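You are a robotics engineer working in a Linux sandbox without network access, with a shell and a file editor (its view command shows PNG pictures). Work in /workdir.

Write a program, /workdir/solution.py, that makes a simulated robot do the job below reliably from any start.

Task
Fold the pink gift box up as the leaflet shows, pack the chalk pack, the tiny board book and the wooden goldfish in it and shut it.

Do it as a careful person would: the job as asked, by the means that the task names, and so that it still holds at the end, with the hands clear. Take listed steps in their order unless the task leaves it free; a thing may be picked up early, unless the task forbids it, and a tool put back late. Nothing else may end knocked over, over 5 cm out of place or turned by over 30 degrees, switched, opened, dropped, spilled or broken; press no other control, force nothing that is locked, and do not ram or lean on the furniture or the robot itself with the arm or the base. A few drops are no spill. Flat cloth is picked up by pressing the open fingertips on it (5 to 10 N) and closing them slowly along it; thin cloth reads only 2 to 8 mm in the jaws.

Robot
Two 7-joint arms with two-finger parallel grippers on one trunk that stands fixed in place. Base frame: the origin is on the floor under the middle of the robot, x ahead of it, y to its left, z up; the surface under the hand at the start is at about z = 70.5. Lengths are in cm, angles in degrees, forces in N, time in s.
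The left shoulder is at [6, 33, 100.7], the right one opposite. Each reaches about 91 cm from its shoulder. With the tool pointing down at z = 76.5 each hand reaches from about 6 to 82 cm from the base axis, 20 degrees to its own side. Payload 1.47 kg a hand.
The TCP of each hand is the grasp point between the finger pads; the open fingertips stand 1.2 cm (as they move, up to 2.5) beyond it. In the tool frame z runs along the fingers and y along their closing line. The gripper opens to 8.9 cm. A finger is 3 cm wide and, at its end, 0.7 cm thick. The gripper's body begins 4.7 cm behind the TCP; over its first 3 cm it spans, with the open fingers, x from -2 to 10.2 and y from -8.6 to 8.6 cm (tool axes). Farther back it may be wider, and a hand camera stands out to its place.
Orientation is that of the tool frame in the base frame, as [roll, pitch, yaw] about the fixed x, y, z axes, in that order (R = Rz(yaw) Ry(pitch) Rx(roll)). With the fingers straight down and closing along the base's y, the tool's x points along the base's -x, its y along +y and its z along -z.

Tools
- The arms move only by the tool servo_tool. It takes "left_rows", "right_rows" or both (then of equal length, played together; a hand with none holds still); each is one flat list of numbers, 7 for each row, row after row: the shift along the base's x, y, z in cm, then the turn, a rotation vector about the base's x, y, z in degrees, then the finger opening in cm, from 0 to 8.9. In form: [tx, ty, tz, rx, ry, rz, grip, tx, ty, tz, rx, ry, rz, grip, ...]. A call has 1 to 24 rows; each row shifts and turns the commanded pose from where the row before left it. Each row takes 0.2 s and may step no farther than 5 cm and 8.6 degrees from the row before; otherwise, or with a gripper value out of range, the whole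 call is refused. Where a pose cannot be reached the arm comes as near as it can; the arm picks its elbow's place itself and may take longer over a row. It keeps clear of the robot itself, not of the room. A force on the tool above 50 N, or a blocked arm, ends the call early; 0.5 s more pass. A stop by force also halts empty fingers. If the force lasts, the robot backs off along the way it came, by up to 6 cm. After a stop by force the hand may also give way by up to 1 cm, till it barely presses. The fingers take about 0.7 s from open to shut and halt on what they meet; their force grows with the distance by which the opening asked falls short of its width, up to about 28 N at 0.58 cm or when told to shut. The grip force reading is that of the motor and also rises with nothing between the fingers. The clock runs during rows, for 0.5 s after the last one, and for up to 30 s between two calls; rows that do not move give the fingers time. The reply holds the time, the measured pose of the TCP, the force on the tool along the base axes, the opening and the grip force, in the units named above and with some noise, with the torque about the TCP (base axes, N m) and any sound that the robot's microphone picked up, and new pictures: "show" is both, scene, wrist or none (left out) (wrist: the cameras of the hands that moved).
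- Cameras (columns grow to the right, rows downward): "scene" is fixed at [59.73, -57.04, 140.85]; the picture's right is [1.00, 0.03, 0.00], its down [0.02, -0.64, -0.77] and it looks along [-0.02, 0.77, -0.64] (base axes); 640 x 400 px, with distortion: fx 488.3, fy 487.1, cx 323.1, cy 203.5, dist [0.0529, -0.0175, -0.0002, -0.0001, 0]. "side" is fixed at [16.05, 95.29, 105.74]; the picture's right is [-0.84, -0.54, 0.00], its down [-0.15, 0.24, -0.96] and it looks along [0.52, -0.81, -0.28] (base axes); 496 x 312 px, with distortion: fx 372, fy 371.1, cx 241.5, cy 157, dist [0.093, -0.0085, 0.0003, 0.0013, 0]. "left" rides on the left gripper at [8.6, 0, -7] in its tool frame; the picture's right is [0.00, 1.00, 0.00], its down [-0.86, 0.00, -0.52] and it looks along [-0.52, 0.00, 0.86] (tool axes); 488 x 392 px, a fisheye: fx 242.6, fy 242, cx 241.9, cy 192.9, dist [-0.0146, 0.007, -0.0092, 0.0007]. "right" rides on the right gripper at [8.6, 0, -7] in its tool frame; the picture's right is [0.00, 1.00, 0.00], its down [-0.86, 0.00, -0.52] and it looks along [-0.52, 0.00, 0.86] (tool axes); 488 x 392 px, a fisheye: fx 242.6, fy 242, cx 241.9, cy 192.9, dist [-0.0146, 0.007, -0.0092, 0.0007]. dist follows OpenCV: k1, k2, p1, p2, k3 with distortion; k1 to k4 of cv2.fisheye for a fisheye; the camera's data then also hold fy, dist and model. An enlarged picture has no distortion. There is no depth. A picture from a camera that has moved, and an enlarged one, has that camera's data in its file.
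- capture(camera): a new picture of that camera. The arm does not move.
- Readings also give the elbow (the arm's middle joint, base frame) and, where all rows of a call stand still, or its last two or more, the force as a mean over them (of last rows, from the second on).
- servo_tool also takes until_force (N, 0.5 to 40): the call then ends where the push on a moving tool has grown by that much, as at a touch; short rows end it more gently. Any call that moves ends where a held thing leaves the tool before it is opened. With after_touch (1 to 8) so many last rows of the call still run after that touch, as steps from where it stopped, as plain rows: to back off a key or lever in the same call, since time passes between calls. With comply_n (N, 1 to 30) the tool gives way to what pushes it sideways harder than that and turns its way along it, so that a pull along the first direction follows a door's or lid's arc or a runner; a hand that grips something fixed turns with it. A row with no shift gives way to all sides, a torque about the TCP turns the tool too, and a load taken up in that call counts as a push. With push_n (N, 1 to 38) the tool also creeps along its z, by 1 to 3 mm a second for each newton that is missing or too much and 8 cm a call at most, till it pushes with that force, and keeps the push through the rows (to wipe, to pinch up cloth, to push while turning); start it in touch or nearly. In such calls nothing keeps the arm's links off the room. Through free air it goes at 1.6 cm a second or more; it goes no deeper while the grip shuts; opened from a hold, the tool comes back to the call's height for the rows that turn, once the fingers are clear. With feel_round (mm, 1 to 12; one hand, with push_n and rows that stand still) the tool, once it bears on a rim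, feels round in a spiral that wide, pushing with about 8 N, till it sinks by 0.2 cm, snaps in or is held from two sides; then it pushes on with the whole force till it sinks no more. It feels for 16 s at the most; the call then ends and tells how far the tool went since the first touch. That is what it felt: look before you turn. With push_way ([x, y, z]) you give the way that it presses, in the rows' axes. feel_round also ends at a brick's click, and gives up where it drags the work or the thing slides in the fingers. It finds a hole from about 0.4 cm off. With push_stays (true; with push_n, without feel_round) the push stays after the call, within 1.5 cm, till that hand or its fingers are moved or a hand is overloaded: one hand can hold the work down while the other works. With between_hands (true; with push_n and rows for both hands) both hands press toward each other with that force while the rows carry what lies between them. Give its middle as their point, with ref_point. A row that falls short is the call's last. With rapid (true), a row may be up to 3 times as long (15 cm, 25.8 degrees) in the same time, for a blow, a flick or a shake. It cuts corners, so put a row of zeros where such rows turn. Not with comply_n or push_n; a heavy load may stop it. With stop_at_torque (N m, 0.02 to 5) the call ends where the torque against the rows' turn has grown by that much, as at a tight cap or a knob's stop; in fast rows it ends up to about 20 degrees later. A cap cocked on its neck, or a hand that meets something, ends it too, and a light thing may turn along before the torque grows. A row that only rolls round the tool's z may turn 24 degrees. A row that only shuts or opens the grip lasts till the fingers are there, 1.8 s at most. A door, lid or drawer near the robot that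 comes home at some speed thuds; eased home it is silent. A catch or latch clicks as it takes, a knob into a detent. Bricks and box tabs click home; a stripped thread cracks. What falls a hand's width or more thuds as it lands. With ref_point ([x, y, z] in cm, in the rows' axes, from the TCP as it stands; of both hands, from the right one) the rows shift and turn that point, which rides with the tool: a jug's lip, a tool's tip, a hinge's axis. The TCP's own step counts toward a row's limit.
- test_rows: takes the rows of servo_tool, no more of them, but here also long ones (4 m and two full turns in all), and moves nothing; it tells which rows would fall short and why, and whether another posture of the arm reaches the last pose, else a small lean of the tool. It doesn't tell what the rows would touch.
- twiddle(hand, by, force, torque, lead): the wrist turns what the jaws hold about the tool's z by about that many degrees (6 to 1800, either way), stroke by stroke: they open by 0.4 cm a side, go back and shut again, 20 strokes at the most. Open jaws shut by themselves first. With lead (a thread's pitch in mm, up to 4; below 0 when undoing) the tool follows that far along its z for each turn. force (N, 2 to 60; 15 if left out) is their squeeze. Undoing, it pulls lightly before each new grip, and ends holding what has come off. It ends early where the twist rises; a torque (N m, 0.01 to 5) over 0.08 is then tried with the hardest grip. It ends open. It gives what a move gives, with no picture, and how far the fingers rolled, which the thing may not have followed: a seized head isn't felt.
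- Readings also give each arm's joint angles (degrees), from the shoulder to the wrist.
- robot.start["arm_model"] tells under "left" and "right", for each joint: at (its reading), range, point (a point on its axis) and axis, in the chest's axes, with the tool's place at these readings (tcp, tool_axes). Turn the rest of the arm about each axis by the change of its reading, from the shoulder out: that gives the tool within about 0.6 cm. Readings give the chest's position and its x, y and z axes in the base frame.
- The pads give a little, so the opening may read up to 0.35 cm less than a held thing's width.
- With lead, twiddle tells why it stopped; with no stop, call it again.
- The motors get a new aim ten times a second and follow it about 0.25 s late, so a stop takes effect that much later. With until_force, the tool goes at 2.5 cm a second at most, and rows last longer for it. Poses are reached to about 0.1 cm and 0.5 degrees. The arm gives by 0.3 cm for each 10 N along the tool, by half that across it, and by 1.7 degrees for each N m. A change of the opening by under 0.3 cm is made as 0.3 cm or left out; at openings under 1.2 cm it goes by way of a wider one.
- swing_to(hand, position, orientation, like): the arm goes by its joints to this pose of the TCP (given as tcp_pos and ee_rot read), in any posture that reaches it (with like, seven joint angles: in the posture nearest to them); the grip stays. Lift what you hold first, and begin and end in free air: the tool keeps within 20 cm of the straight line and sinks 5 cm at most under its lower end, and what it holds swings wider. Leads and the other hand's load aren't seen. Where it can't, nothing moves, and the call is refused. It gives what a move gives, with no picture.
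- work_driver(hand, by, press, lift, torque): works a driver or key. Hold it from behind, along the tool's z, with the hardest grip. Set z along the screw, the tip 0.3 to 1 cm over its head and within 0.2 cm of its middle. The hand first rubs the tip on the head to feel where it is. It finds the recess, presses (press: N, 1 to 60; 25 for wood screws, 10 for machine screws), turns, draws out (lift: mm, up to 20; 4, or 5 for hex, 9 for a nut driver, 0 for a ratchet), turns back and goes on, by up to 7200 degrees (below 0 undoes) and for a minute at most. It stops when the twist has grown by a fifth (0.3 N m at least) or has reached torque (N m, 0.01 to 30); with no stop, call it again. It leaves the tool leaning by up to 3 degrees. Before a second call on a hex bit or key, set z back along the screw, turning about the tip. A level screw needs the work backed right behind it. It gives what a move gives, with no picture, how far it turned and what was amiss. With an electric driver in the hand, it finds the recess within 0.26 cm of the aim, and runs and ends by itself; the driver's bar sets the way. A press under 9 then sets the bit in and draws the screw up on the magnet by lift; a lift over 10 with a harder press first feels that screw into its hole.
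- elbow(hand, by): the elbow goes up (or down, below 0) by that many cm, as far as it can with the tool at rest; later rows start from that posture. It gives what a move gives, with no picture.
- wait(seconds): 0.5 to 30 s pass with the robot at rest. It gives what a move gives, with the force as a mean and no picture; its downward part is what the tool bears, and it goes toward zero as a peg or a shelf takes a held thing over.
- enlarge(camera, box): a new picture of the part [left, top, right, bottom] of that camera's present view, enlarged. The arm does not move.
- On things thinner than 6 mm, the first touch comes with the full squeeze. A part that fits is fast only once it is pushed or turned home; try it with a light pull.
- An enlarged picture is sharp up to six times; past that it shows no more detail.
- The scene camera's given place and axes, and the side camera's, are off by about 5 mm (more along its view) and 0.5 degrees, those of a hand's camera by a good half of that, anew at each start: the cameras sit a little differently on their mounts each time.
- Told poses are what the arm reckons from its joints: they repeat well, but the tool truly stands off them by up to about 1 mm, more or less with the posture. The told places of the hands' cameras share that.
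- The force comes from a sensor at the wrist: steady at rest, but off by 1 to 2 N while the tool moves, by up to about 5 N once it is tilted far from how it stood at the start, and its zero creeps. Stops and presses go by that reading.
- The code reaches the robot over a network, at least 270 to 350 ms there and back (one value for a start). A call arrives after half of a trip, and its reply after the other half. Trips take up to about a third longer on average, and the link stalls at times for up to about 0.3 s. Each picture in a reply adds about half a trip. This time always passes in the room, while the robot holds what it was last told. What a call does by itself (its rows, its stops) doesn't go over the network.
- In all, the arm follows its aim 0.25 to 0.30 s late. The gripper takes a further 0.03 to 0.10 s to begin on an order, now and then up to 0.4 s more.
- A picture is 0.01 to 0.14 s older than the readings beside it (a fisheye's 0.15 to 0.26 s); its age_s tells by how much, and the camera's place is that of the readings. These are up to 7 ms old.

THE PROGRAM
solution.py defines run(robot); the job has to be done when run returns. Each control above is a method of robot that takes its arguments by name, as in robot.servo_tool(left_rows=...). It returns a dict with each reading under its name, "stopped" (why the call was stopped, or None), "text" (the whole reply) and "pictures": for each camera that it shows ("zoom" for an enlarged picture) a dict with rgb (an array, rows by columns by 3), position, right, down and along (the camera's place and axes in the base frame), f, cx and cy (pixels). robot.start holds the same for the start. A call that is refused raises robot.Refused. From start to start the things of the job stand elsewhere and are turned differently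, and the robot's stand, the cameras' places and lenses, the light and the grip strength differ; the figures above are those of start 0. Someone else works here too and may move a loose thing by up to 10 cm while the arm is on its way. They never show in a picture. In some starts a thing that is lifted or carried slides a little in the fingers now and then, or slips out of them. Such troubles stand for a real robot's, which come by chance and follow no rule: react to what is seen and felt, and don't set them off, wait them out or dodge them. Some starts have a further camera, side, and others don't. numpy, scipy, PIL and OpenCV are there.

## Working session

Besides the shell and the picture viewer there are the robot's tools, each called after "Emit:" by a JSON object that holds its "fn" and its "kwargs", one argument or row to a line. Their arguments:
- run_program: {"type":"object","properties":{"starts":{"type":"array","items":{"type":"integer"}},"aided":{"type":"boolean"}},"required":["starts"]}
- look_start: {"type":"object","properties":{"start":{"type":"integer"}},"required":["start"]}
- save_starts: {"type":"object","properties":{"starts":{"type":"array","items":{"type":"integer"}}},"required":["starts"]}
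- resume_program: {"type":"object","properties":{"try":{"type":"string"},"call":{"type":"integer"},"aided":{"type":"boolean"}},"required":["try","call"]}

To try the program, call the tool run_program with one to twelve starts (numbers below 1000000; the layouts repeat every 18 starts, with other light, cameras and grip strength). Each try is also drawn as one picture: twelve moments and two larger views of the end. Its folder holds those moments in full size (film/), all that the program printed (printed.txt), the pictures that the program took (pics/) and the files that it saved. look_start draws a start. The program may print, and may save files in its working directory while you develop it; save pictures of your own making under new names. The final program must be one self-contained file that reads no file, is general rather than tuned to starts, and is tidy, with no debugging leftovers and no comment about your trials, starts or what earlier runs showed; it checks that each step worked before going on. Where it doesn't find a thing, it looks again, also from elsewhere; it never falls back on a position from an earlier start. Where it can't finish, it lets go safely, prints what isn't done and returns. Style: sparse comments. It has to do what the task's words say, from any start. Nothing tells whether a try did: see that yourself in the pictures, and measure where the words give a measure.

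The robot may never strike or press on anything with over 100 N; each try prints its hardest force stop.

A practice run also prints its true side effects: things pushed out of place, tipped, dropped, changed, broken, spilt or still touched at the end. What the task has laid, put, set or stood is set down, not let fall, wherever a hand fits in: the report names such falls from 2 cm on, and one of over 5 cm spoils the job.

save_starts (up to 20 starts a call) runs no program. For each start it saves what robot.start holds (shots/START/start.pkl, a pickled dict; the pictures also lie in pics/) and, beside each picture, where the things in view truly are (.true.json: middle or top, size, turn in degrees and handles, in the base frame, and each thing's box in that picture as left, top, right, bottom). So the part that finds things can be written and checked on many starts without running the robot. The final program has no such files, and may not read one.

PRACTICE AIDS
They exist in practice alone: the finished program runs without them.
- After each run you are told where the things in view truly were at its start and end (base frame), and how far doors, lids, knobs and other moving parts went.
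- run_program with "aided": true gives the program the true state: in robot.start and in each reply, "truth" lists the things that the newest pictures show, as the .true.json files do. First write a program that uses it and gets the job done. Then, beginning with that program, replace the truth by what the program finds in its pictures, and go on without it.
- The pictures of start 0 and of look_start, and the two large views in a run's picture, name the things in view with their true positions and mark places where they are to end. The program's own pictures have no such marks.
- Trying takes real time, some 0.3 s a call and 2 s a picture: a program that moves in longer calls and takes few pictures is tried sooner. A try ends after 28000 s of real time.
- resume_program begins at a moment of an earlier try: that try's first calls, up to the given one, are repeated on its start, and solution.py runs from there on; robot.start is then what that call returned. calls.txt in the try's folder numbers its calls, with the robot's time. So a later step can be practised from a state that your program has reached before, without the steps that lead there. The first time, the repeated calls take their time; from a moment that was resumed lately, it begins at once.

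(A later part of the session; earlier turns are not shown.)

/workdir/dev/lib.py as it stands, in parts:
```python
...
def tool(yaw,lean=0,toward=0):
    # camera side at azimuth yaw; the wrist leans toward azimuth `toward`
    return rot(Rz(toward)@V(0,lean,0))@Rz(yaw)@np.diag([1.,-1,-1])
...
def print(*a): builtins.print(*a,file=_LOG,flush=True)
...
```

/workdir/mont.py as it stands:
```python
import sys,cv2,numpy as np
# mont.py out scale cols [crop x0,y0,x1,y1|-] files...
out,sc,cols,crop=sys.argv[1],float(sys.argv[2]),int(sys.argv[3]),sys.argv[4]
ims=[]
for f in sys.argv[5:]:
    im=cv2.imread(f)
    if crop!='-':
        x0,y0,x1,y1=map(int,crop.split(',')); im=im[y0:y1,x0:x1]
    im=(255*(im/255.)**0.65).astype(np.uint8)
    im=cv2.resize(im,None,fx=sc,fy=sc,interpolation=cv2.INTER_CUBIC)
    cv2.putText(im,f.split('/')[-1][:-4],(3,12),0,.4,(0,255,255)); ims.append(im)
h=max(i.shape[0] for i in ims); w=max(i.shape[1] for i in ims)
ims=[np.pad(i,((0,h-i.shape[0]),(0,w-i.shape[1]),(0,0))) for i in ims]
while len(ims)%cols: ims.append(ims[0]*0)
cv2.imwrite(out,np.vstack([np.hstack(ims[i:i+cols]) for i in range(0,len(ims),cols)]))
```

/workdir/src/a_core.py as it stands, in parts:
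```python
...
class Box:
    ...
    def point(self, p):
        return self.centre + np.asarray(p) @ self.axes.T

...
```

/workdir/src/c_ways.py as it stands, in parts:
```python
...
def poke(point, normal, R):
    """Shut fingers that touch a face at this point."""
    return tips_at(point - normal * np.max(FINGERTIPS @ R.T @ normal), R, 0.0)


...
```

Emit:
{"fn": "resume_program", "kwargs": {
  "try": "055_start2",
  "call": 516,
  "aided": true
}}

```text
start 2: the program ran to its end; ended at 1179 s after 36 calls; force stops 0; side effects: none; picture: runs/056_start2/film.png
truly, at the start (base frame, cm): pink gift box middle [50.4, 26.2, 70.6], turned -85.0 degrees; chalk pack middle [53.6, -12.2, 71.9], turned -98.0 degrees; pink gift box inside top [50.8, 26.3, 70.8], turned -85.0 degrees; tiny board book middle [48.6, -22.7, 71.9], turned -81.0 degrees; wooden goldfish middle [44.8, -11.4, 71.9], turned -85.0 degrees; pink gift box right outer wall middle [51.3, 14.5, 70.6], turned to -0.0 degrees (shut 90.0, open 0.0); pink gift box front wall middle [42.1, 25.6, 70.6], turned to 0.0 degrees (shut 90.0, open 0.0); pink gift box right front ear middle [43.1, 14.7, 70.6], turned to -0.0 degrees (shut 90.0, open 0.0); pink gift box right wall top middle [51.6, 11.3, 70.6], turned to 0.0 degrees (shut 90.0, open 0.0); pink gift box back wall middle [58.7, 26.9, 70.6], turned to -0.0 degrees (shut 90.0, open 0.0); pink gift box right back ear middle [59.4, 16.0, 70.6], turned to 0.0 degrees (shut 90.0, open 0.0); pink gift box right inner wall middle [51.8, 8.1, 70.6], turned to 0.0 degrees (shut 90.0, open 0.0); wooden play tray middle [48.8, -18.2, 71.2], turned -93.0 degrees; pink gift box left outer wall middle [49.4, 37.9, 70.6], turned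 to -0.0 degrees (shut 90.0, open 0.0); pink gift box left front ear middle [41.4, 36.4, 70.6], turned to -0.0 degrees (shut 90.0, open 0.0); pink gift box left back ear middle [57.6, 37.7, 70.6], turned to 0.0 degrees (shut 90.0, open 0.0)
truly, at the end (base frame, cm): pink gift box middle [43.1, 22.6, 70.6], turned -95.0 degrees; tiny board book middle [48.6, -22.7, 71.9], turned -81.0 degrees; pink gift box back wall middle [48.4, 22.2, 73.6], turned to 91.1 degrees (shut 90.0, open 0.0); pink gift box lid middle [43.1, 22.6, 76.2], turned to 91.5 degrees (shut 90.0, open 0.0); pink gift box left lid wing middle [43.8, 30.2, 74.1], turned to 92.3 degrees (shut 90.0, open 0.0); pink gift box left wall top middle [43.8, 31.1, 76.4], turned to 93.6 degrees (shut 90.0, open 0.0); pink gift box left inner wall middle [43.8, 30.7, 73.6], turned to 85.7 degrees (shut 90.0, open 0.0); pink gift box left outer wall middle [43.8, 31.4, 73.6], turned to 89.5 degrees (shut 90.0, open 0.0); pink gift box front wall middle [37.7, 23.0, 73.5], turned to 89.3 degrees (shut 90.0, open 0.0); pink gift box tuck flap middle [38.0, 23.0, 73.4], turned to 88.1 degrees (shut 90.0, open 0.0); pink gift box right wall top middle [42.4, 14.1, 76.5], turned to 89.0 degrees (shut 90.0, open 0.0); pink gift box right lid wing middle [42.5, 15.0, 74.1], turned to 92.1 degrees (shut 90.0, open 0.0); pink gift box right inner wall middle [42.4, 14.5, 73.6], turned to 90.2 degrees (shut 90.0, open 0.0); pink gift box right outer wall middle [42.4, 13.8, 73.6], turned to 89.5 degrees (shut 90.0, open 0.0); left birch drawer middle [53.1, 14.4, 59.1], slid to 0.0 (shut 0.0, open 30.4); blue stacking ring middle [73.5, -7.0, 71.4], turned -90.0 degrees
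truly, parts that move: pink gift box right outer wall turns from 90 (shut) to 0 (open) degrees: -0 at the start, -0 to 89.5 on the way, 89.5 at the end; pink gift box front wall turns from 90 (shut) to 0 (open) degrees: 0 at the start, 0 to 89.7 on the way, 89.3 at the end; pink gift box right front ear turns from 90 (shut) to 0 (open) degrees: -0 at the start, -0 to -0 on the way, -0 at the end; pink gift box right wall top turns from 90 (shut) to 0 (open) degrees: 0 at the start, 0 to 89.1 on the way, 89 at the end; pink gift box back wall turns from 90 (shut) to 0 (open) degrees: -0 at the start, -0 to 91.3 on the way, 91.1 at the end; pink gift box right back ear turns from 90 (shut) to 0 (open) degrees: 0 at the start, 0 to 89.5 on the way, 89.5 at the end; pink gift box right inner wall turns from 90 (shut) to 0 (open) degrees: 0 at the start, 0 to 90.2 on the way, 90.2 at the end; pink gift box left outer wall turns from 90 (shut) to 0 (open) degrees: -0 at the start, -0 to 89.5 on the way, 89.5 at the end
```

```bash
cd /workdir && ./lg
```

```text
== runs/056_start2
look t 1094.3 n 1 (array([44.  , 22.7 , -3.99]), 0, 70.6) back=90 flap=102 lfe=90 li=86 lo=90 lt=94 lw=92 lid=16 ri=90 rt=89 rw=92 []
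  lid 18 109 err [-0.02 -0.04 -0.06] [ 0. -0. -0.] F [-1.  -0.5  3.3] w 4.44 | back=91 flap=109 lfe=90 li=86 lo=90 lt=94 lw=92 lid=23 ri=90 rt=89 rw=92 | d [0.2 0.1 0.1] tilt 0 n 3
  lid 30 110 err [ 0.15 -0.13 -0.06] [-0. -1. -0.] F [0.8 0.1 2.9] w 4.83 | back=91 flap=114 front=90 li=86 lo=90 lt=94 lw=92 lid=27 ri=90 ro=90 rt=89 rw=92 | d [0.2 0.  0.1] tilt 0 n 5
  lid 45 111 err [ 0.16 -0.07  0.22] [ 0. -1. -0.] F [-0.8 -2.   6.7] w 5.68 | back=91 flap=114 front=90 li=86 lo=90 lt=94 lw=92 lid=39 ri=90 ro=90 rt=89 rw=92 | d [0.1 0.  0.3] tilt 0 n 7
  lid 56 111 err [ 0.04 -0.05  0.01] [ 0. -1. -0.] F [-0.1 -0.   4.6] w 5.63 | back=91 flap=114 front=90 li=86 lo=90 lt=94 lw=92 lid=53 ri=90 ro=90 rt=89 rw=92 | d [0.1 0.  0.1] tilt 0 n 9
  lid 62 111 err [ 0.06 -0.05 -0.04] [ 0. -1. -0.] F [0.1 0.8 4. ] w 5.68 | back=91 flap=113 front=90 lfe=90 li=86 lo=90 lt=94 lw=92 lid=59 ro=90 rt=89 rw=92 | d [ 0.2  0.  -0.1] tilt 0 n 11
  lid 67 110 err [ 0.02 -0.07 -0.01] [ 0. -1.  0.] F [0.1 0.7 4.1] w 5.68 | back=91 flap=111 front=90 lfe=90 li=86 lo=90 lt=94 lw=92 lid=64 ri=90 ro=90 rt=89 rw=92 | d [ 0.2  0.  -0.1] tilt 0 n 13
[82.2, 45.1, -27.0, 89.2, 5.0, 42.1, 153.8] (array([-2.33,  1.  ,  9.25]), array([[ 0.  ,  0.96,  0.28],
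       [ 1.  , -0.  ,  0.  ],
       [ 0.  ,  0.28, -0.96]]), np.float64(5.6668285938154535))
  lid 69     err [ 0.25 -0.17  0.  ] [ 0. -1.  0.] F [ 1.2 -0.2  4. ] w 7.04 | back=91 flap=104 front=89 lfe=90 li=86 lo=90 lt=94 lw=92 lid=64 ro=90 rt=89 rw=92 | d [0.2 0.  0.3] tilt 0 n 15
  lid 76     err [ 0.19 -0.13 -0.09] [ 0. -1. -0.] F [ 1.1 -0.7  3.2] w 7.41 | back=91 flap=102 front=89 lfe=90 li=86 lo=90 lt=94 lw=92 lid=74 ro=90 rt=89 rw=92 | d [-0.1  0.  -0.2] tilt 0 n 17
  lid 83     err [ 0.12 -0.12 -0.18] [ 0. -1. -0.] F [ 0.4 -1.   3.2] w 7.36 | back=91 flap=97 front=89 lfe=90 li=86 lo=90 lt=94 lw=92 lid=82 ro=90 rt=89 rw=92 | d [-0.8  0.  -0.9] tilt 0 n 19
  up 1.0     err [ 0.08 -0.13 -0.23] [ 0. -0. -0.] F [-0.1 -0.3  0.1] w 7.31 | back=91 flap=97 front=89 lfe=90 li=86 lo=90 lt=94 lw=92 lid=82 ro=90 rt=89 rw=92 | d [-0.8  0.  -1.1] tilt 0 n 21
  up 8.0     err [ 0.08 -0.13 -0.26] [ 0. -0. -0.] F [-0.1 -0.3 -0. ] w 7.31 | back=91 flap=97 front=89 lfe=90 li=86 lo=90 lt=94 lw=92 lid=82 ro=90 rt=89 rw=92 | d [-0.8  0.  -1.1] tilt 0 n 23
END t 1128.5 n 24 (array([43.1 , 22.6 , -4.86]), 0, 70.6) back=91 flap=97 front=89 lo=90 lt=94 lw=92 lid=82 ro=90 rt=89 rw=92 []
  pressed 5.66 err [ 0.09 -0.08 -0.14] [ 0. -1.  0.] F [-0.2 -1.   3.2] w 0.00 | back=91 flap=88 front=89 lo=90 lt=94 lw=92 lid=91 ro=90 rt=89 rw=92 | d [0. 0. 0.] tilt 0 n 27
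  pressed 5.64 err [ 0.12 -0.05 -0.16] [ 0. -1.  0.] F [-2.2 -3.3  9.5] w 0.00 | back=91 flap=88 front=89 lo=90 lt=94 lw=92 lid=92 ro=90 rt=89 rw=92 | d [0.  0.  0.2] tilt 0 n 29
END t 1147.1 n 34 (array([43.1 , 22.6 , -4.65]), 0, 70.6) back=91 flap=88 front=89 li=86 lo=90 lt=94 lw=92 lid=92 ri=90 ro=90 rt=89 rw=92 []
END t 1178.3 n 36 (array([43.1 , 22.6 , -4.65]), 0, 70.6) back=91 flap=88 front=89 li=86 lo=90 lt=94 lw=92 lid=92 ri=90 ro=90 rt=89 rw=92 []
```

```bash
cd /workdir
cp dev/x10.py dev/keep_x10.py; cp dev/x12.py dev/keep_x12.py; sed -n 1,60p dev/lib.py; cat tools_lay.py | head -50; ls shots/0 shots/0/pics; python3 - <<'EOF'
import pickle
st=pickle.load(open('/workdir/shots/0/start.pkl','rb'))
print(st.keys())
for k,v in st['pictures'].items(): print(k,{a:(b if a!='rgb' else b.shape) for a,b in v.items()})
EOF
```

```text
import numpy as np, cv2, pickle
from scipy.spatial.transform import Rotation as Rot
def rot(v): return Rot.from_rotvec(np.radians(np.asarray(v,float))).as_matrix()
def rotvec(R): return np.degrees(Rot.from_matrix(R).as_rotvec())
def Rx(a): return rot([a,0,0])
def Ry(a): return rot([0,a,0])
def Rz(a): return rot([0,0,a])
def V(*a): return np.array(a,float)
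DOWN=np.diag([-1.,1,-1])
def tip_len(w):
    q=np.arccos((w/2+2.6-3.5)/5.5)
    return 5.91+5.5*np.sin(q)+6.1-15.0
class Bot:
    def __init__(s,robot):
        s.robot=robot; s.r=robot.start; s.take(robot.start)
        s.grip={h:min(8.9,max(0,s.r[h+'_grip_width'])) for h in ('left','right')}
        s.cmd={h:s.pose(h) for h in ('left','right')}
    def take(s,r):
        if 'left_tcp_pos' in r: s.r=r
        s.last=r
        return r
    def pose(s,h):
        return np.array(s.r[h+'_tcp_pos']),Rot.from_euler('xyz',s.r[h+'_ee_rot'],degrees=True).as_matrix()
    def tip(s,h):
        p,R=s.pose(h); return p+R[:,2]*tip_len(s.r[h+'_grip_width'])
    def F(s,h): return np.array(s.r.get(h+'_mean force',s.r[h+'_wrist_force']))
    def rows(s,h,way,step,turn):
        p,R=s.cmd[h]; g=s.grip[h]; out=[]
        for w in way:
            p1,R1,g1=w[:3]
            st=w[3] if len(w)>3 else step
            if p1 is None: p1=p
            if R1 is None: R1=R
            if g1 is None: g1=g
            d=np.asarray(p1)-p; rv=rotvec(R1@R.T)
            n=max(1,int(np.ceil(max(np.linalg.norm(d)/st,np.linalg.norm(rv)/turn)-1e-6)))
            for i in range(n): out.append([*(d/n),*(rv/n),g+(g1-g)*(i+1)/n])
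            p,R,g=np.asarray(p1),R1,g1
        return out
    def go(s,left=None,right=None,step=3.,turn=7.,rest=0,log=None,**kw):
        R={h:s.rows(h,w,step,turn) for h,w in (('left',left),('right',right)) if w is not None}
        n=max(len(v) for v in R.values())+rest
        for h,v in R.items():
            while len(v)<n: v.append([0]*6+[v[-1][6]])
        for i in range(0,n,24):
            k=dict(kw)
            if i+24<n: k.pop('show',None)
            r=s.take(s.robot.servo_tool(**{h+'_rows':[float(x) for row in v[i:i+24] for x in row] for h,v in R.items()},**k))
            for h,v in R.items():
                s.grip[h]=v[min(i+23,n-1)][6]
                p,Q=s.cmd[h]; way=[(p,Q)]
                for row in v[i:i+24]:
                    for f in range(20): p=p+np.array(row[:3])/20; Q=rot(np.array(row[3:6])/20)@Q; way.append((p,Q))
                if r['stopped']:
                    pm,Qm=s.pose(h); p,Q=min(way,key=lambda w:np.linalg.norm(w[0]-pm)+np.abs(w[1]-Qm).sum())
                s.cmd[h]=(p,Q)
            ex=[l for l in r['text'].split('\n') if not l.startswith(('left_','right_','t:','chest','left joints','right joints','stopped'))]
            if ex: print('   !',ex)
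            if r['stopped']: print('   stopped:',r['stopped'][:90]); break
        if log is not None: s.log(log,list(R))
import sys; sys.path.insert(0,'dev')
import pickle, numpy as np, cv2, json
exec(open('dev/lib.py').read().replace("_LOG=open('log.txt','w')","_LOG=sys.stdout"))
S=4; ims=[]
X,Y=np.meshgrid(np.arange(100,25,-1/S),np.arange(65,-45,-1/S),indexing='ij'); W=np.dstack([X,Y,0*X+70.5])
for s in range(18):
    d=pickle.load(open(f'shots/{s}/start.pkl','rb'))
    out=np.zeros(X.shape+(3,),np.uint8)
    for h in ('left','right'):
        c=d['pictures'][h]; p=project(c,W).astype('f'); im=cv2.remap(c['rgb'],p[...,0],p[...,1],cv2.INTER_LINEAR)
        mid=(d['left_tcp_pos'][1]+d['right_tcp_pos'][1])/2
        m=(Y>mid) if h=='left' else (Y<=mid); out[m]=im[m]
    out=np.clip(out[:,:,::-1]*1.6,0,255).astype(np.uint8)
    for x in (35,40,45,50): cv2.line(out,(0,(100-x)*S),(30,(100-x)*S),(0,255,255),1)
    cv2.putText(out,str(s),(5,25),0,0.9,(0,255,255),2); ims.append(out)
ims+= [ims[0]*0]*2
cv2.imwrite('v/lay.jpg',np.vstack([np.hstack(ims[r*4:r*4+4]) for r in range(5)]))
shots/0:
pics
start.pkl

shots/0/pics:
000_left.json
000_left.png
000_left.true.json
000_right.json
000_right.png
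000_right.true.json
000_scene.json
000_scene.png
000_scene.true.json
000_side.json
000_side.png
000_side.true.json
dict_keys(['stopped', 'text', 't', 'left_tcp_pos', 'left_ee_rot', 'left_wrist_force', 'left_moment', 'left_grip_width', 'left_gripper_force', 'left_joint angles', 'left_elbow', 'right_tcp_pos', 'right_ee_rot', 'right_wrist_force', 'right_moment', 'right_grip_width', 'right_gripper_force', 'right_joint angles', 'right_elbow', 'chest position', 'chest axes', 'pictures', 'arm_model'])
scene {'position': array([ 59.73, -57.04, 140.85]), 'right': array([0.9995, 0.0307, 0.    ]), 'down': array([ 0.0198, -0.6424, -0.7661]), 'along': array([-0.0235,  0.7658, -0.6427]), 'f': 488.3, 'cx': 323.1, 'cy': 203.5, 'fy': 487.1, 'dist': array([ 0.0529, -0.0175, -0.0002, -0.0001,  0.    ]), 'model': 'radial', 'age_s': 0.094, 'rgb': (400, 640, 3)}
right {'position': array([ 40.95,  -8.05, 109.05]), 'right': array([-4.e-04,  1.e+00, -3.e-04]), 'down': array([8.551e-01, 5.000e-04, 5.184e-01]), 'along': array([ 5.184e-01, -1.000e-04, -8.551e-01]), 'f': 242.6, 'cx': 241.9, 'cy': 192.9, 'fy': 242.0, 'dist': array([-0.0146,  0.007 , -0.0092,  0.0007]), 'model': 'fisheye', 'age_s': 0.242, 'rgb': (392, 488, 3)}
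left {'position': array([ 36.25,  34.69, 109.73]), 'right': array([ 5.0e-04,  1.0e+00, -1.5e-03]), 'down': array([8.559e-01, 4.000e-04, 5.171e-01]), 'along': array([ 0.5171, -0.0015, -0.8559]), 'f': 242.6, 'cx': 241.9, 'cy': 192.9, 'fy': 242.0, 'dist': array([-0.0146,  0.007 , -0.0092,  0.0007]), 'model': 'fisheye', 'age_s': 0.204, 'rgb': (392, 488, 3)}
side {'position': array([ 16.05,  95.29, 105.74]), 'right': array([-0.8404, -0.542 ,  0.    ]), 'down': array([-0.1542,  0.2391, -0.9587]), 'along': array([ 0.5196, -0.8056, -0.2845]), 'f': 372.0, 'cx': 241.5, 'cy': 157.0, 'fy': 371.1, 'dist': array([ 0.093 , -0.0085,  0.0003,  0.0013,  0.    ]), 'model': 'radial', 'age_s': 0.09, 'rgb': (312, 496, 3)}
```

```bash
cd /workdir && python3 - <<'EOF'
import cv2
im=cv2.imread('v/lay.jpg'); print(im.shape)
cv2.imwrite('v/lay_a.jpg',im[:900]); cv2.imwrite('v/lay_b.jpg',im[900:])
EOF
sed -n 60,165p dev/lib.py | grep -n "def project" -A22
```

```text
(1500, 1760, 3)
19:def project(c,P):
20-    d=np.asarray(P,float)-c['position']; x,y,z=d@c['right'],d@c['down'],d@c['along']
21-    if c.get('model')=='fisheye':
22-        r=np.hypot(x,y)+1e-9; t=np.arctan2(r,z); k=c['dist']
23-        sc=t*(1+k[0]*t**2+k[1]*t**4+k[2]*t**6+k[3]*t**8)/r
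24-    else:
25-        sc=1/z
26-        if 'dist' in c:
27-            r2=(x*x+y*y)*sc*sc; sc=sc*(1+c['dist'][0]*r2+c['dist'][1]*r2*r2)
28-    return np.stack([c['cx']+c['f']*x*sc,c['cy']+c.get('fy',c['f'])*y*sc],-1)
29-def unit(v): v=np.asarray(v,float); return v/np.linalg.norm(v)
30-def frame(z,x):
31-    z=unit(z); x=unit(np.asarray(x)-z*(np.asarray(x)@z)); return np.c_[x,np.cross(z,x),z]
32-class Box:
33-    def __init__(s,c,phi): s.c=V(c[0],c[1],70.5); s.phi=phi; s.R=Rz(phi)
34-    def P(s,*p): return s.c+s.R@np.ravel(p).astype(float)
35-    def inv(s,p): return s.R.T@(np.asarray(p)-s.c)
36-    def at(s,p,R,g,off=(0,0,0),*rest):
37-        Rw=s.R@R
38-        return (s.P(p)-Rw@(V(0,0,tip_len(g))+off),Rw,g,*rest)
39-def true_box(r):
40-    T={t['name']:t for t in r['truth']}
41-    b=T['pink gift box']; phi=b['yaw']+90
```

View /workdir/v/lay.jpg

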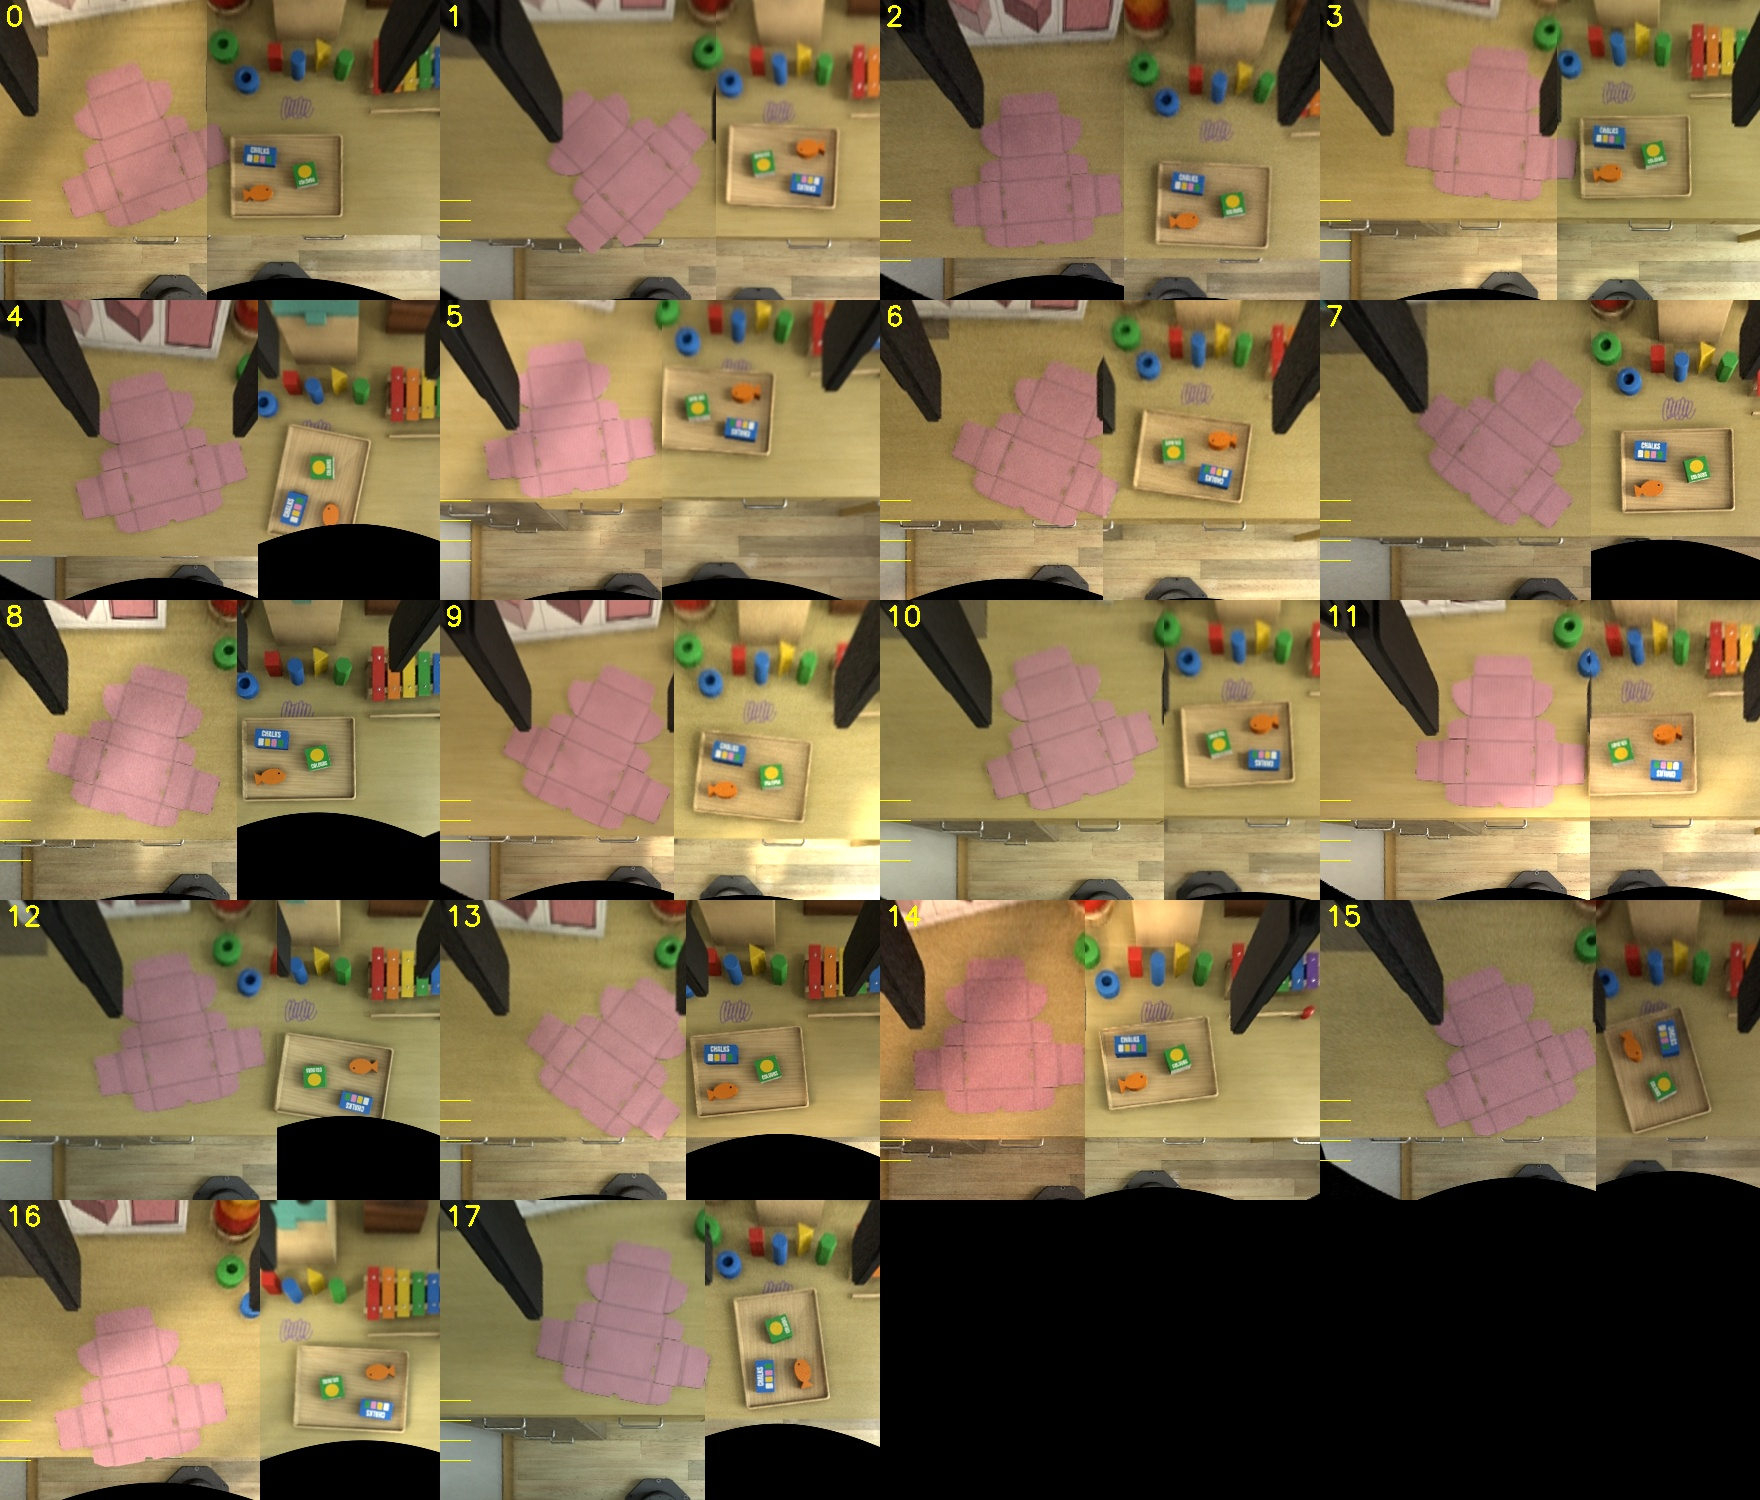

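```bash
cd /workdir && ls runs/*/pics/*_left.png runs/*/pics/*_right.png | wc -l; ls runs/0{24,25,26,27,28,4*,5*}_start2/pics/*_{left,right}.png 2>/dev/null | tr '\n' ' '; ls runs/056_start2/pics | head; cat runs/056_start2/pics/*right.json | head -c 900
```

```text
82
runs/041_start2/pics/276_left.png runs/041_start2/pics/354_right.png runs/042_start2/pics/363_right.png runs/042_start2/pics/379_right.png runs/043_start2/pics/381_right.png runs/043_start2/pics/419_right.png runs/043_start2/pics/438_right.png runs/043_start2/pics/445_right.png runs/043_start2/pics/464_right.png runs/044_start2/pics/494_left.png runs/044_start2/pics/519_right.png runs/044_start2/pics/522_right.png runs/045_start2/pics/495_left.png runs/045_start2/pics/522_right.png runs/045_start2/pics/525_right.png runs/045_start2/pics/543_right.png runs/046_start2/pics/527_right.png runs/046_start2/pics/553_left.png runs/046_start2/pics/585_left.png runs/046_start2/pics/586_right.png runs/047_start2/pics/559_left.png runs/047_start2/pics/590_left.png runs/047_start2/pics/591_right.png runs/048_start2/pics/560_left.png runs/048_start2/pics/588_left.png runs/048_start2/pics/589_right.png runs/049_start2/pics/593_left.png runs/049_start2/pics/594_right.png runs/051_start2/pics/622_left.png runs/052_start2/pics/628_left.png runs/053_start2/pics/561_left.png runs/053_start2/pics/597_left.png runs/053_start2/pics/607_left.png runs/054_start2/pics/569_right.png runs/055_start2/pics/571_right.png runs/056_start2/pics/611_right.png runs/056_start2/pics/621_right.png 587_scene.json
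587_scene.png
588_scene.json
588_scene.png
590_scene.json
590_scene.png
592_scene.json
592_scene.png
594_scene.json
594_scene.png
{"position": [39.12, 13.06, 93.57], "right": [-0.9976, 0.0685, -0.0064], "down": [0.0551, 0.8515, 0.5216], "along": [0.0412, 0.5199, -0.8532], "f": 242.6, "cx": 241.9, "cy": 192.9, "fy": 242.0, "dist": [-0.0146, 0.007, -0.0092, 0.0007], "model": "fisheye", "age_s": 0.173}{"position": [38.77, 14.12, 92.57], "right": [-0.9964, 0.0836, -0.0109], "down": [0.0658, 0.8522, 0.5191], "along": [0.0526, 0.5165, -0.8546], "f": 242.6, "cx": 241.9, "cy": 192.9, "fy": 242.0, "dist": [-0.0146, 0.007, -0.0092, 0.0007], "model": "fisheye", "age_s": 0.175}
```

```bash
cd /workdir && python3 mont.py v/m.jpg 1 3 - runs/041_start2/pics/276_left.png runs/042_start2/pics/379_right.png runs/043_start2/pics/464_right.png runs/046_start2/pics/586_right.png runs/049_start2/pics/594_right.png runs/056_start2/pics/621_right.png shots/14/pics/000_left.png shots/15/pics/000_left.png shots/15/pics/000_right.png
```

```text
(no output)
```

View /workdir/v/m.jpg

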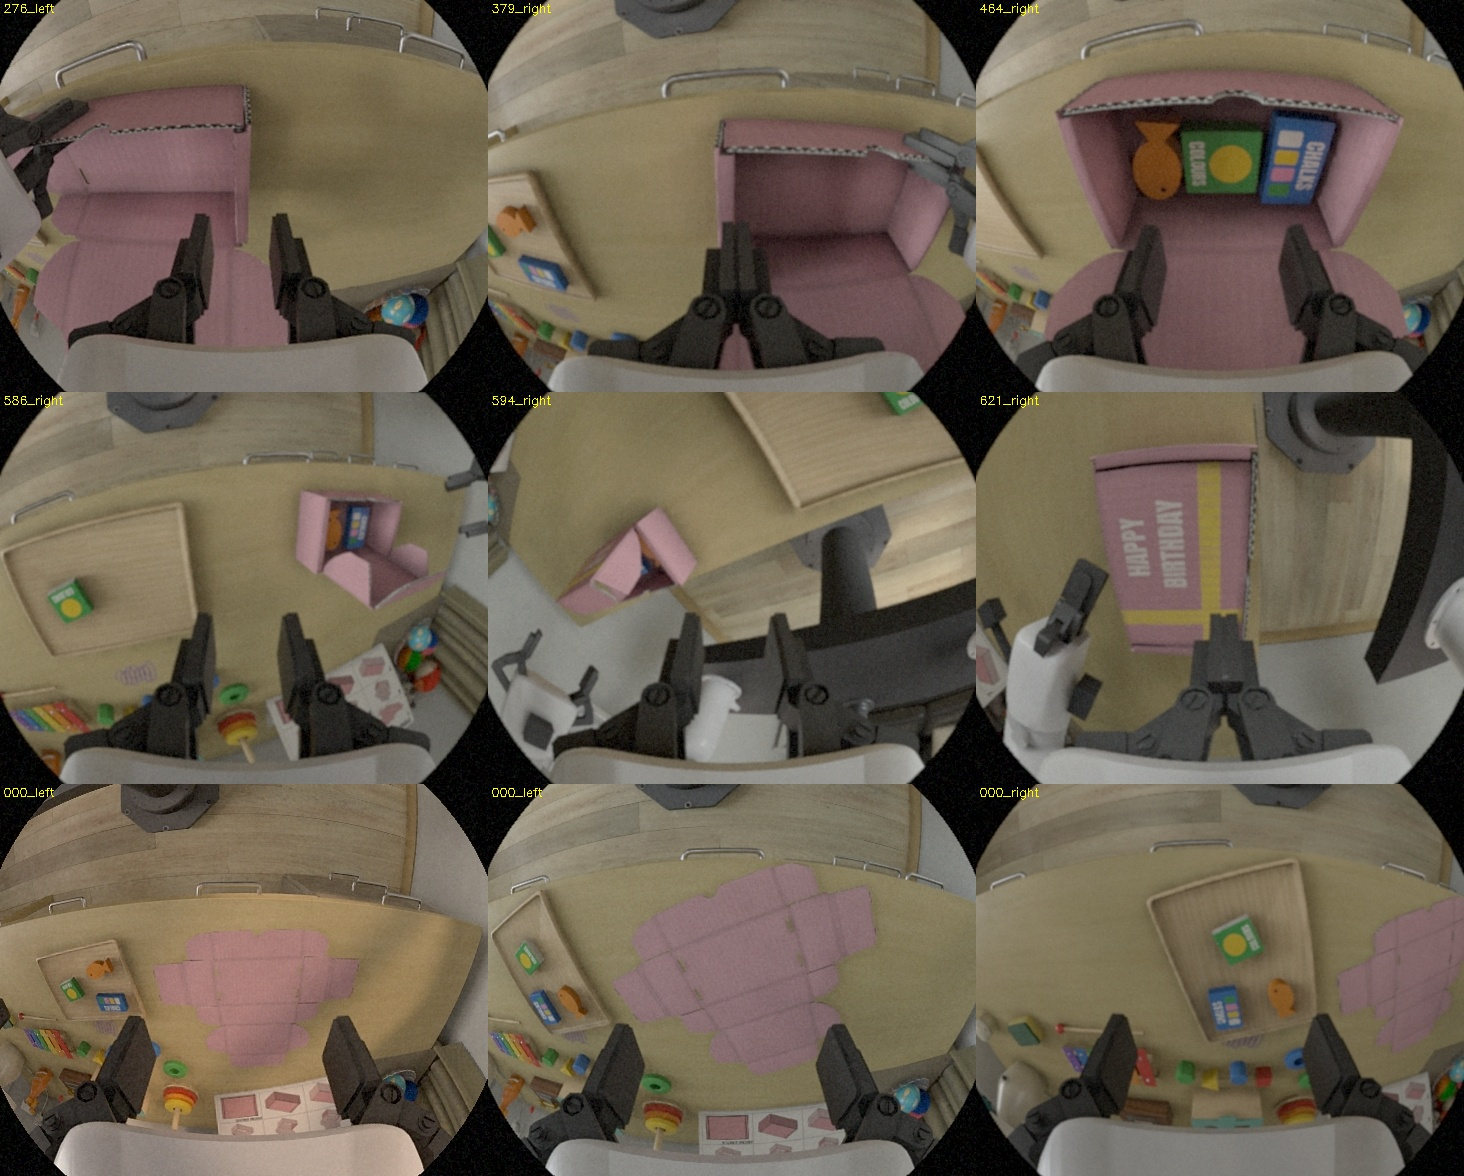

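```bash
cd /workdir && cat > t1.py <<'EOF'
import pickle,json
exec(open('src/a_core.py').read())
def project(c,P):
    d=np.asarray(P,float)-c['position']; x,y,z=d@c['right'],d@c['down'],d@c['along']
    r=np.hypot(x,y)+1e-9; t=np.arctan2(r,z); k=c['dist']
    sc=t*(1+k[0]*t**2+k[1]*t**4+k[2]*t**6+k[3]*t**8)/r
    return np.stack([c['cx']+c['f']*x*sc,c['cy']+c['fy']*y*sc],-1)
np.set_printoptions(precision=2,suppress=True,linewidth=200)
for s in range(18):
    st=pickle.load(open(f'shots/{s}/start.pkl','rb')); T={}
    for c in ('scene','left','right'):
        j=json.load(open(f'shots/{s}/pics/000_{c}.true.json'))
        for t in (j if isinstance(j,list) else j['things']): T[t['name']]=t
    if s==0: print(T['pink gift box'],T['wooden play tray'],T['wooden goldfish'],[k for k in T if 'gift' not in k])
    b=T['pink gift box']; B=Box(*b['centre'][:2],b['yaw']+90); tr=T['wooden play tray']
    line='%2d '%s
    for h in ('left','right'):
        c=st['pictures'][h]; im=cv2.GaussianBlur(c['rgb'].astype('f'),(0,0),1.5)+2
        def f(P):
            p=project(c,P); p=p[(p[:,0]>2)&(p[:,0]<485)&(p[:,1]>2)&(p[:,1]<220)].astype(int)
            if len(p)<3: return '      -      '
            v=im[p[:,1],p[:,0]]; m=np.log(v[:,0]*v[:,2]/v[:,1]**2); t=np.log(v[:,0]/v[:,2])
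            return '%5.2f±%.2f %5.2f %3d'%(np.median(m),1.48*np.median(abs(m-np.median(m))),np.median(t),np.median(v[:,1]))
        g=np.array([(u,v,.28) for u in range(-4,5) for v in range(-19,20)])
        tb=np.array([(u,v,0) for u in range(-3,5) for v in range(23,30)]) if h=='left' else None
        TB=Box(*tr['centre'][:2],tr['yaw'])
        line+=' | '+f(B.point(g))+' t'+f(B.point(tb) if h=='left' else TB.point([(u,v,0) for u in range(-18,19) for v in(-13,13)]))
        if h=='right': line+=' tray'+f(TB.point([(u,v,.6) for u in range(-11,12) for v in(-8,0,8)]))
    print(line, b['size'], tr['size'], np.round(st['left_tcp_pos']), np.round(st['right_tcp_pos']))
EOF
python3 t1.py
```

```text
{'name': 'pink gift box', 'centre': [57.1, 28.6, 70.6], 'size': [17.6, 10.8, 0.3], 'yaw': -70.0, 'tilt': 0, 'foot_top_z': [70.5, 70.8], 'box': [380, 122, 449, 199]} {'name': 'wooden play tray', 'centre': [55.2, -6.6, 71.2], 'size': [27.0, 20.0, 1.4], 'yaw': -90.0, 'tilt': 0, 'foot_top_z': [70.5, 71.9], 'box': [162, 94, 342, 203]} {'name': 'wooden goldfish', 'centre': [50.9, 0.1, 71.9], 'size': [6.7, 3.6, 1.6], 'yaw': -82.0, 'tilt': 0, 'foot_top_z': [71.1, 72.7], 'box': [272, 114, 316, 143]} ['chalk pack', 'tiny board book', 'wooden goldfish', 'wooden play tray']
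 0  |  0.31±0.01  0.44  82 t-0.37±0.01  0.74  99 |  0.33±0.01  0.37  71 t-0.38±0.04  0.62  85 tray-0.23±0.02  0.57  80 [17.6, 10.8, 0.3] [27.0, 20.0, 1.4] [ 45.  35. 103.] [ 50.  -8. 102.]Traceback (most recent call last):
  File "/workdir/t1.py", line 15, in <module>
    b=T['pink gift box']; B=Box(*b['centre'][:2],b['yaw']+90); tr=T['wooden play tray']
                                                                  ~^^^^^^^^^^^^^^^^^^^^
KeyError: 'wooden play tray'
```

```bash
cd /workdir && python3 - <<'EOF'
import json,glob
for s in range(18):
    T={}
    for f in glob.glob(f'shots/{s}/pics/*.true.json'):
        for t in json.load(open(f)): T[t['name']]=t
    print(s,[(k,v['size']) for k,v in T.items() if 'gift box ' not in k])
EOF
```

```text
Traceback (most recent call last):
  File "<stdin>", line 5, in <module>
TypeError: string indices must be integers, not 'str'
```

```bash
cd /workdir && python3 - <<'EOF'
import json,glob
for s in range(18):
    T={}
    for f in glob.glob(f'shots/{s}/pics/*.true.json'):
        for t in json.load(open(f))['things']: T[t['name']]=t
    print(s,[(k,v['size'],v['centre'][2]) for k,v in T.items() if 'gift box ' not in k])
EOF
```

```text
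0 [('pink gift box', [17.6, 10.8, 0.3], 70.6), ('chalk pack', [7.5, 4.2, 1.6], 71.9), ('tiny board book', [5.2, 5.2, 1.7], 71.9), ('wooden goldfish', [6.7, 3.6, 1.6], 71.9), ('wooden play tray', [27.0, 20.0, 1.4], 71.2)]
1 [('pink gift box', [17.6, 10.8, 0.3], 70.6), ('chalk pack', [7.5, 4.2, 1.6], 71.9), ('tiny board book', [5.2, 5.2, 1.7], 71.9), ('wooden goldfish', [6.7, 3.6, 1.6], 71.9)]
2 [('pink gift box', [17.6, 10.8, 0.3], 70.6), ('chalk pack', [7.5, 4.2, 1.6], 71.9), ('tiny board book', [5.2, 5.2, 1.7], 71.9), ('wooden goldfish', [6.7, 3.6, 1.6], 71.9), ('wooden play tray', [27.0, 20.0, 1.4], 71.2)]
3 [('pink gift box', [17.6, 10.8, 0.3], 70.6), ('chalk pack', [7.5, 4.2, 1.6], 71.9), ('tiny board book', [5.2, 5.2, 1.7], 71.9), ('wooden goldfish', [6.7, 3.6, 1.6], 71.9), ('wooden play tray', [27.0, 20.0, 1.4], 71.2)]
4 [('pink gift box', [17.6, 10.8, 0.3], 70.6), ('chalk pack', [7.5, 4.2, 1.6], 71.9), ('tiny board book', [5.2, 5.2, 1.7], 71.9), ('wooden goldfish', [6.7, 3.6, 1.6], 71.9), ('wooden play tray', [27.0, 20.0, 1.4], 71.2), ('green hexagon block', [3.9, 3.4, 3.8], 72.4), ('blue cylinder block', [3.4, 3.4, 3.8], 72.4), ('yellow triangle block', [3.9, 3.4, 3.8], 72.4)]
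5 [('pink gift box', [17.6, 10.8, 0.3], 70.6), ('chalk pack', [7.5, 4.2, 1.6], 71.9), ('tiny board book', [5.2, 5.2, 1.7], 71.9), ('wooden goldfish', [6.7, 3.6, 1.6], 71.9), ('wooden play tray', [27.0, 20.0, 1.4], 71.2)]
6 [('pink gift box', [17.6, 10.8, 0.3], 70.6), ('chalk pack', [7.5, 4.2, 1.6], 71.9), ('tiny board book', [5.2, 5.2, 1.7], 71.9), ('wooden goldfish', [6.7, 3.6, 1.6], 71.9), ('wooden play tray', [27.0, 20.0, 1.4], 71.2)]
7 [('pink gift box', [17.6, 10.8, 0.3], 70.6), ('chalk pack', [7.5, 4.2, 1.6], 71.9), ('tiny board book', [5.2, 5.2, 1.7], 71.9), ('wooden goldfish', [6.7, 3.6, 1.6], 71.9), ('wooden play tray', [27.0, 20.0, 1.4], 71.2), ('blue cylinder block', [3.4, 3.4, 3.8], 72.4), ('blue stacking ring', [6.0, 6.0, 1.8], 71.4), ('red cube block', [3.2, 3.2, 3.2], 72.1), ('yellow triangle block', [3.9, 3.4, 3.8], 72.4), ('green hexagon block', [3.9, 3.4, 3.8], 72.4)]
8 [('pink gift box', [17.6, 10.8, 0.3], 70.6), ('chalk pack', [7.5, 4.2, 1.6], 71.9), ('tiny board book', [5.2, 5.2, 1.7], 71.9), ('wooden goldfish', [6.7, 3.6, 1.6], 71.9), ('wooden play tray', [27.0, 20.0, 1.4], 71.2), ('blue cylinder block', [3.4, 3.4, 3.8], 72.4), ('green hexagon block', [3.9, 3.4, 3.8], 72.4), ('yellow triangle block', [3.9, 3.4, 3.8], 72.4), ('red cube block', [3.2, 3.2, 3.2], 72.1), ('blue stacking ring', [6.0, 6.0, 1.8], 71.4)]
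9 [('pink gift box', [17.6, 10.8, 0.3], 70.6), ('chalk pack', [7.5, 4.2, 1.6], 71.9), ('tiny board book', [5.2, 5.2, 1.7], 71.9), ('wooden goldfish', [6.7, 3.6, 1.6], 71.9), ('wooden play tray', [27.0, 20.0, 1.4], 71.2)]
10 [('pink gift box', [17.6, 10.8, 0.3], 70.6), ('chalk pack', [7.5, 4.2, 1.6], 71.9), ('tiny board book', [5.2, 5.2, 1.7], 71.9), ('wooden goldfish', [6.7, 3.6, 1.6], 71.9), ('wooden play tray', [27.0, 20.0, 1.4], 71.2)]
11 [('pink gift box', [17.6, 10.8, 0.3], 70.6), ('chalk pack', [7.5, 4.2, 1.6], 71.9), ('tiny board book', [5.2, 5.2, 1.7], 71.9), ('wooden goldfish', [6.7, 3.6, 1.6], 71.9), ('wooden play tray', [27.0, 20.0, 1.4], 71.2)]Traceback (most recent call last):
  File "<stdin>", line 6, in <module>
KeyError: 'size'
```

```bash
cd /workdir && sed -i "s/tr=T\['wooden play tray'\]/tr=T.get('wooden play tray',{'centre':[0,0],'yaw':0,'size':0})/; s/, b\['size'\], tr\['size'\]//; /if s==0: print/d" t1.py && python3 t1.py
```

```text
 0  |  0.31±0.01  0.44  82 t-0.37±0.01  0.74  99 |  0.33±0.01  0.37  71 t-0.38±0.04  0.62  85 tray-0.23±0.02  0.57  80 [ 45.  35. 103.] [ 50.  -8. 102.]
 1  |  0.35±0.01  0.34  80 t-0.20±0.02  0.43  73 |  0.35±0.01  0.33  86 t-0.05±0.11  0.22  29 tray      -       [44. 15. 99.] [ 40. -23. 104.]
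 2  |  0.39±0.01  0.33  68 t-0.32±0.02  0.63  72 |  0.35±0.01  0.31  78 t-0.33±0.04  0.58  90 tray-0.19±0.02  0.53  91 [49. 22. 97.] [ 44. -14. 100.]
 3  |  0.30±0.01  0.42  88 t-0.40±0.01  0.76  85 |  0.26±0.01  0.33  78 t-0.41±0.01  0.59  97 tray-0.29±0.02  0.57  92 [46. 28. 98.] [ 43. -16. 103.]
 4  |  0.35±0.01  0.33  78 t-0.35±0.01  0.63  82 |  0.33±0.01  0.31  81 t-0.35±0.03  0.60  82 tray-0.21±0.02  0.52  87 [48. 24. 94.] [ 61. -23.  95.]
 5  |  0.35±0.01  0.36  94 t-0.32±0.01  0.63 107 |  0.32±0.01  0.32 104 t-0.35±0.01  0.59 103 tray-0.21±0.01  0.55  96 [46. 27. 99.] [ 50.  -8. 104.]
 6  |  0.33±0.01  0.41  82 t-0.41±0.01  0.76  77 |  0.31±0.01  0.38  89 t-0.36±0.01  0.64 107 tray-0.25±0.02  0.62 100 [49. 32. 98.] [ 44. -14. 100.]
 7  |  0.34±0.01  0.33  78 t      -       |  0.33±0.01  0.33  86 t-0.32±0.04  0.59 105 tray-0.20±0.02  0.56 105 [ 44.  15. 105.] [ 58. -21.  97.]
 8  |  0.32±0.01  0.34  90 t-0.36±0.01  0.63 110 |  0.31±0.01  0.25  85 t-0.37±0.01  0.50  88 tray-0.24±0.02  0.46  93 [ 46.  26. 103.] [ 64. -14.  94.]
 9  |  0.35±0.01  0.38  84 t      -       |  0.27±0.01  0.35 100 t-0.36±0.01  0.61 125 tray-0.26±0.02  0.59 114 [47. 25. 95.] [ 45. -12. 100.]
10  |  0.28±0.01  0.34  86 t-0.41±0.01  0.63  93 |  0.29±0.01  0.35  84 t-0.37±0.01  0.61 104 tray-0.25±0.02  0.59  95 [ 44.  15. 101.] [ 46. -27. 102.]
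11  |  0.34±0.01  0.38  96 t-0.36±0.01  0.70  92 |  0.35±0.02  0.35  82 t-0.29±0.01  0.62 144 tray-0.18±0.02  0.59 127 [46. 17. 98.] [ 47. -22.  99.]
12  |  0.31±0.01  0.24  79 t-0.39±0.01  0.53  83 |  0.30±0.01  0.22  77 t-0.39±0.01  0.48  92 tray-0.25±0.01  0.43  98 [ 44.  14. 103.] [ 63. -22.  94.]
13  |  0.31±0.02  0.33  89 t-0.44±0.02  0.66  79 |  0.33±0.01  0.33  72 t-0.34±0.02  0.62  90 tray-0.23±0.02  0.57  88 [ 46.  27. 103.] [ 58. -20.  94.]
14  |  0.40±0.01  0.52  86 t-0.30±0.02  0.81  81 |  0.31±0.01  0.39 110 t-0.34±0.01  0.55 113 tray-0.23±0.03  0.56 101 [ 41.  32. 105.] [46. -4. 97.]
15  |  0.35±0.01  0.28  75 t-0.33±0.02  0.54  86 |  0.37±0.01  0.32  64 t-0.34±0.02  0.61  71 tray-0.20±0.03  0.58  66 [48. 16. 95.] [ 49. -23.  94.]
16  |  0.33±0.01  0.36 113 t-0.32±0.01  0.62 124 |  0.29±0.01  0.26 109 t-0.36±0.03  0.51 104 tray-0.23±0.01  0.45 105 [ 48.  26. 102.] [ 58. -26. 100.]
17  |  0.29±0.01  0.21  86 t-0.41±0.00  0.50  77 |  0.32±0.01  0.26  87 t-0.35±0.02  0.53  99 tray-0.21±0.03  0.49  89 [ 43.  17. 102.] [ 61. -19.  94.]
```

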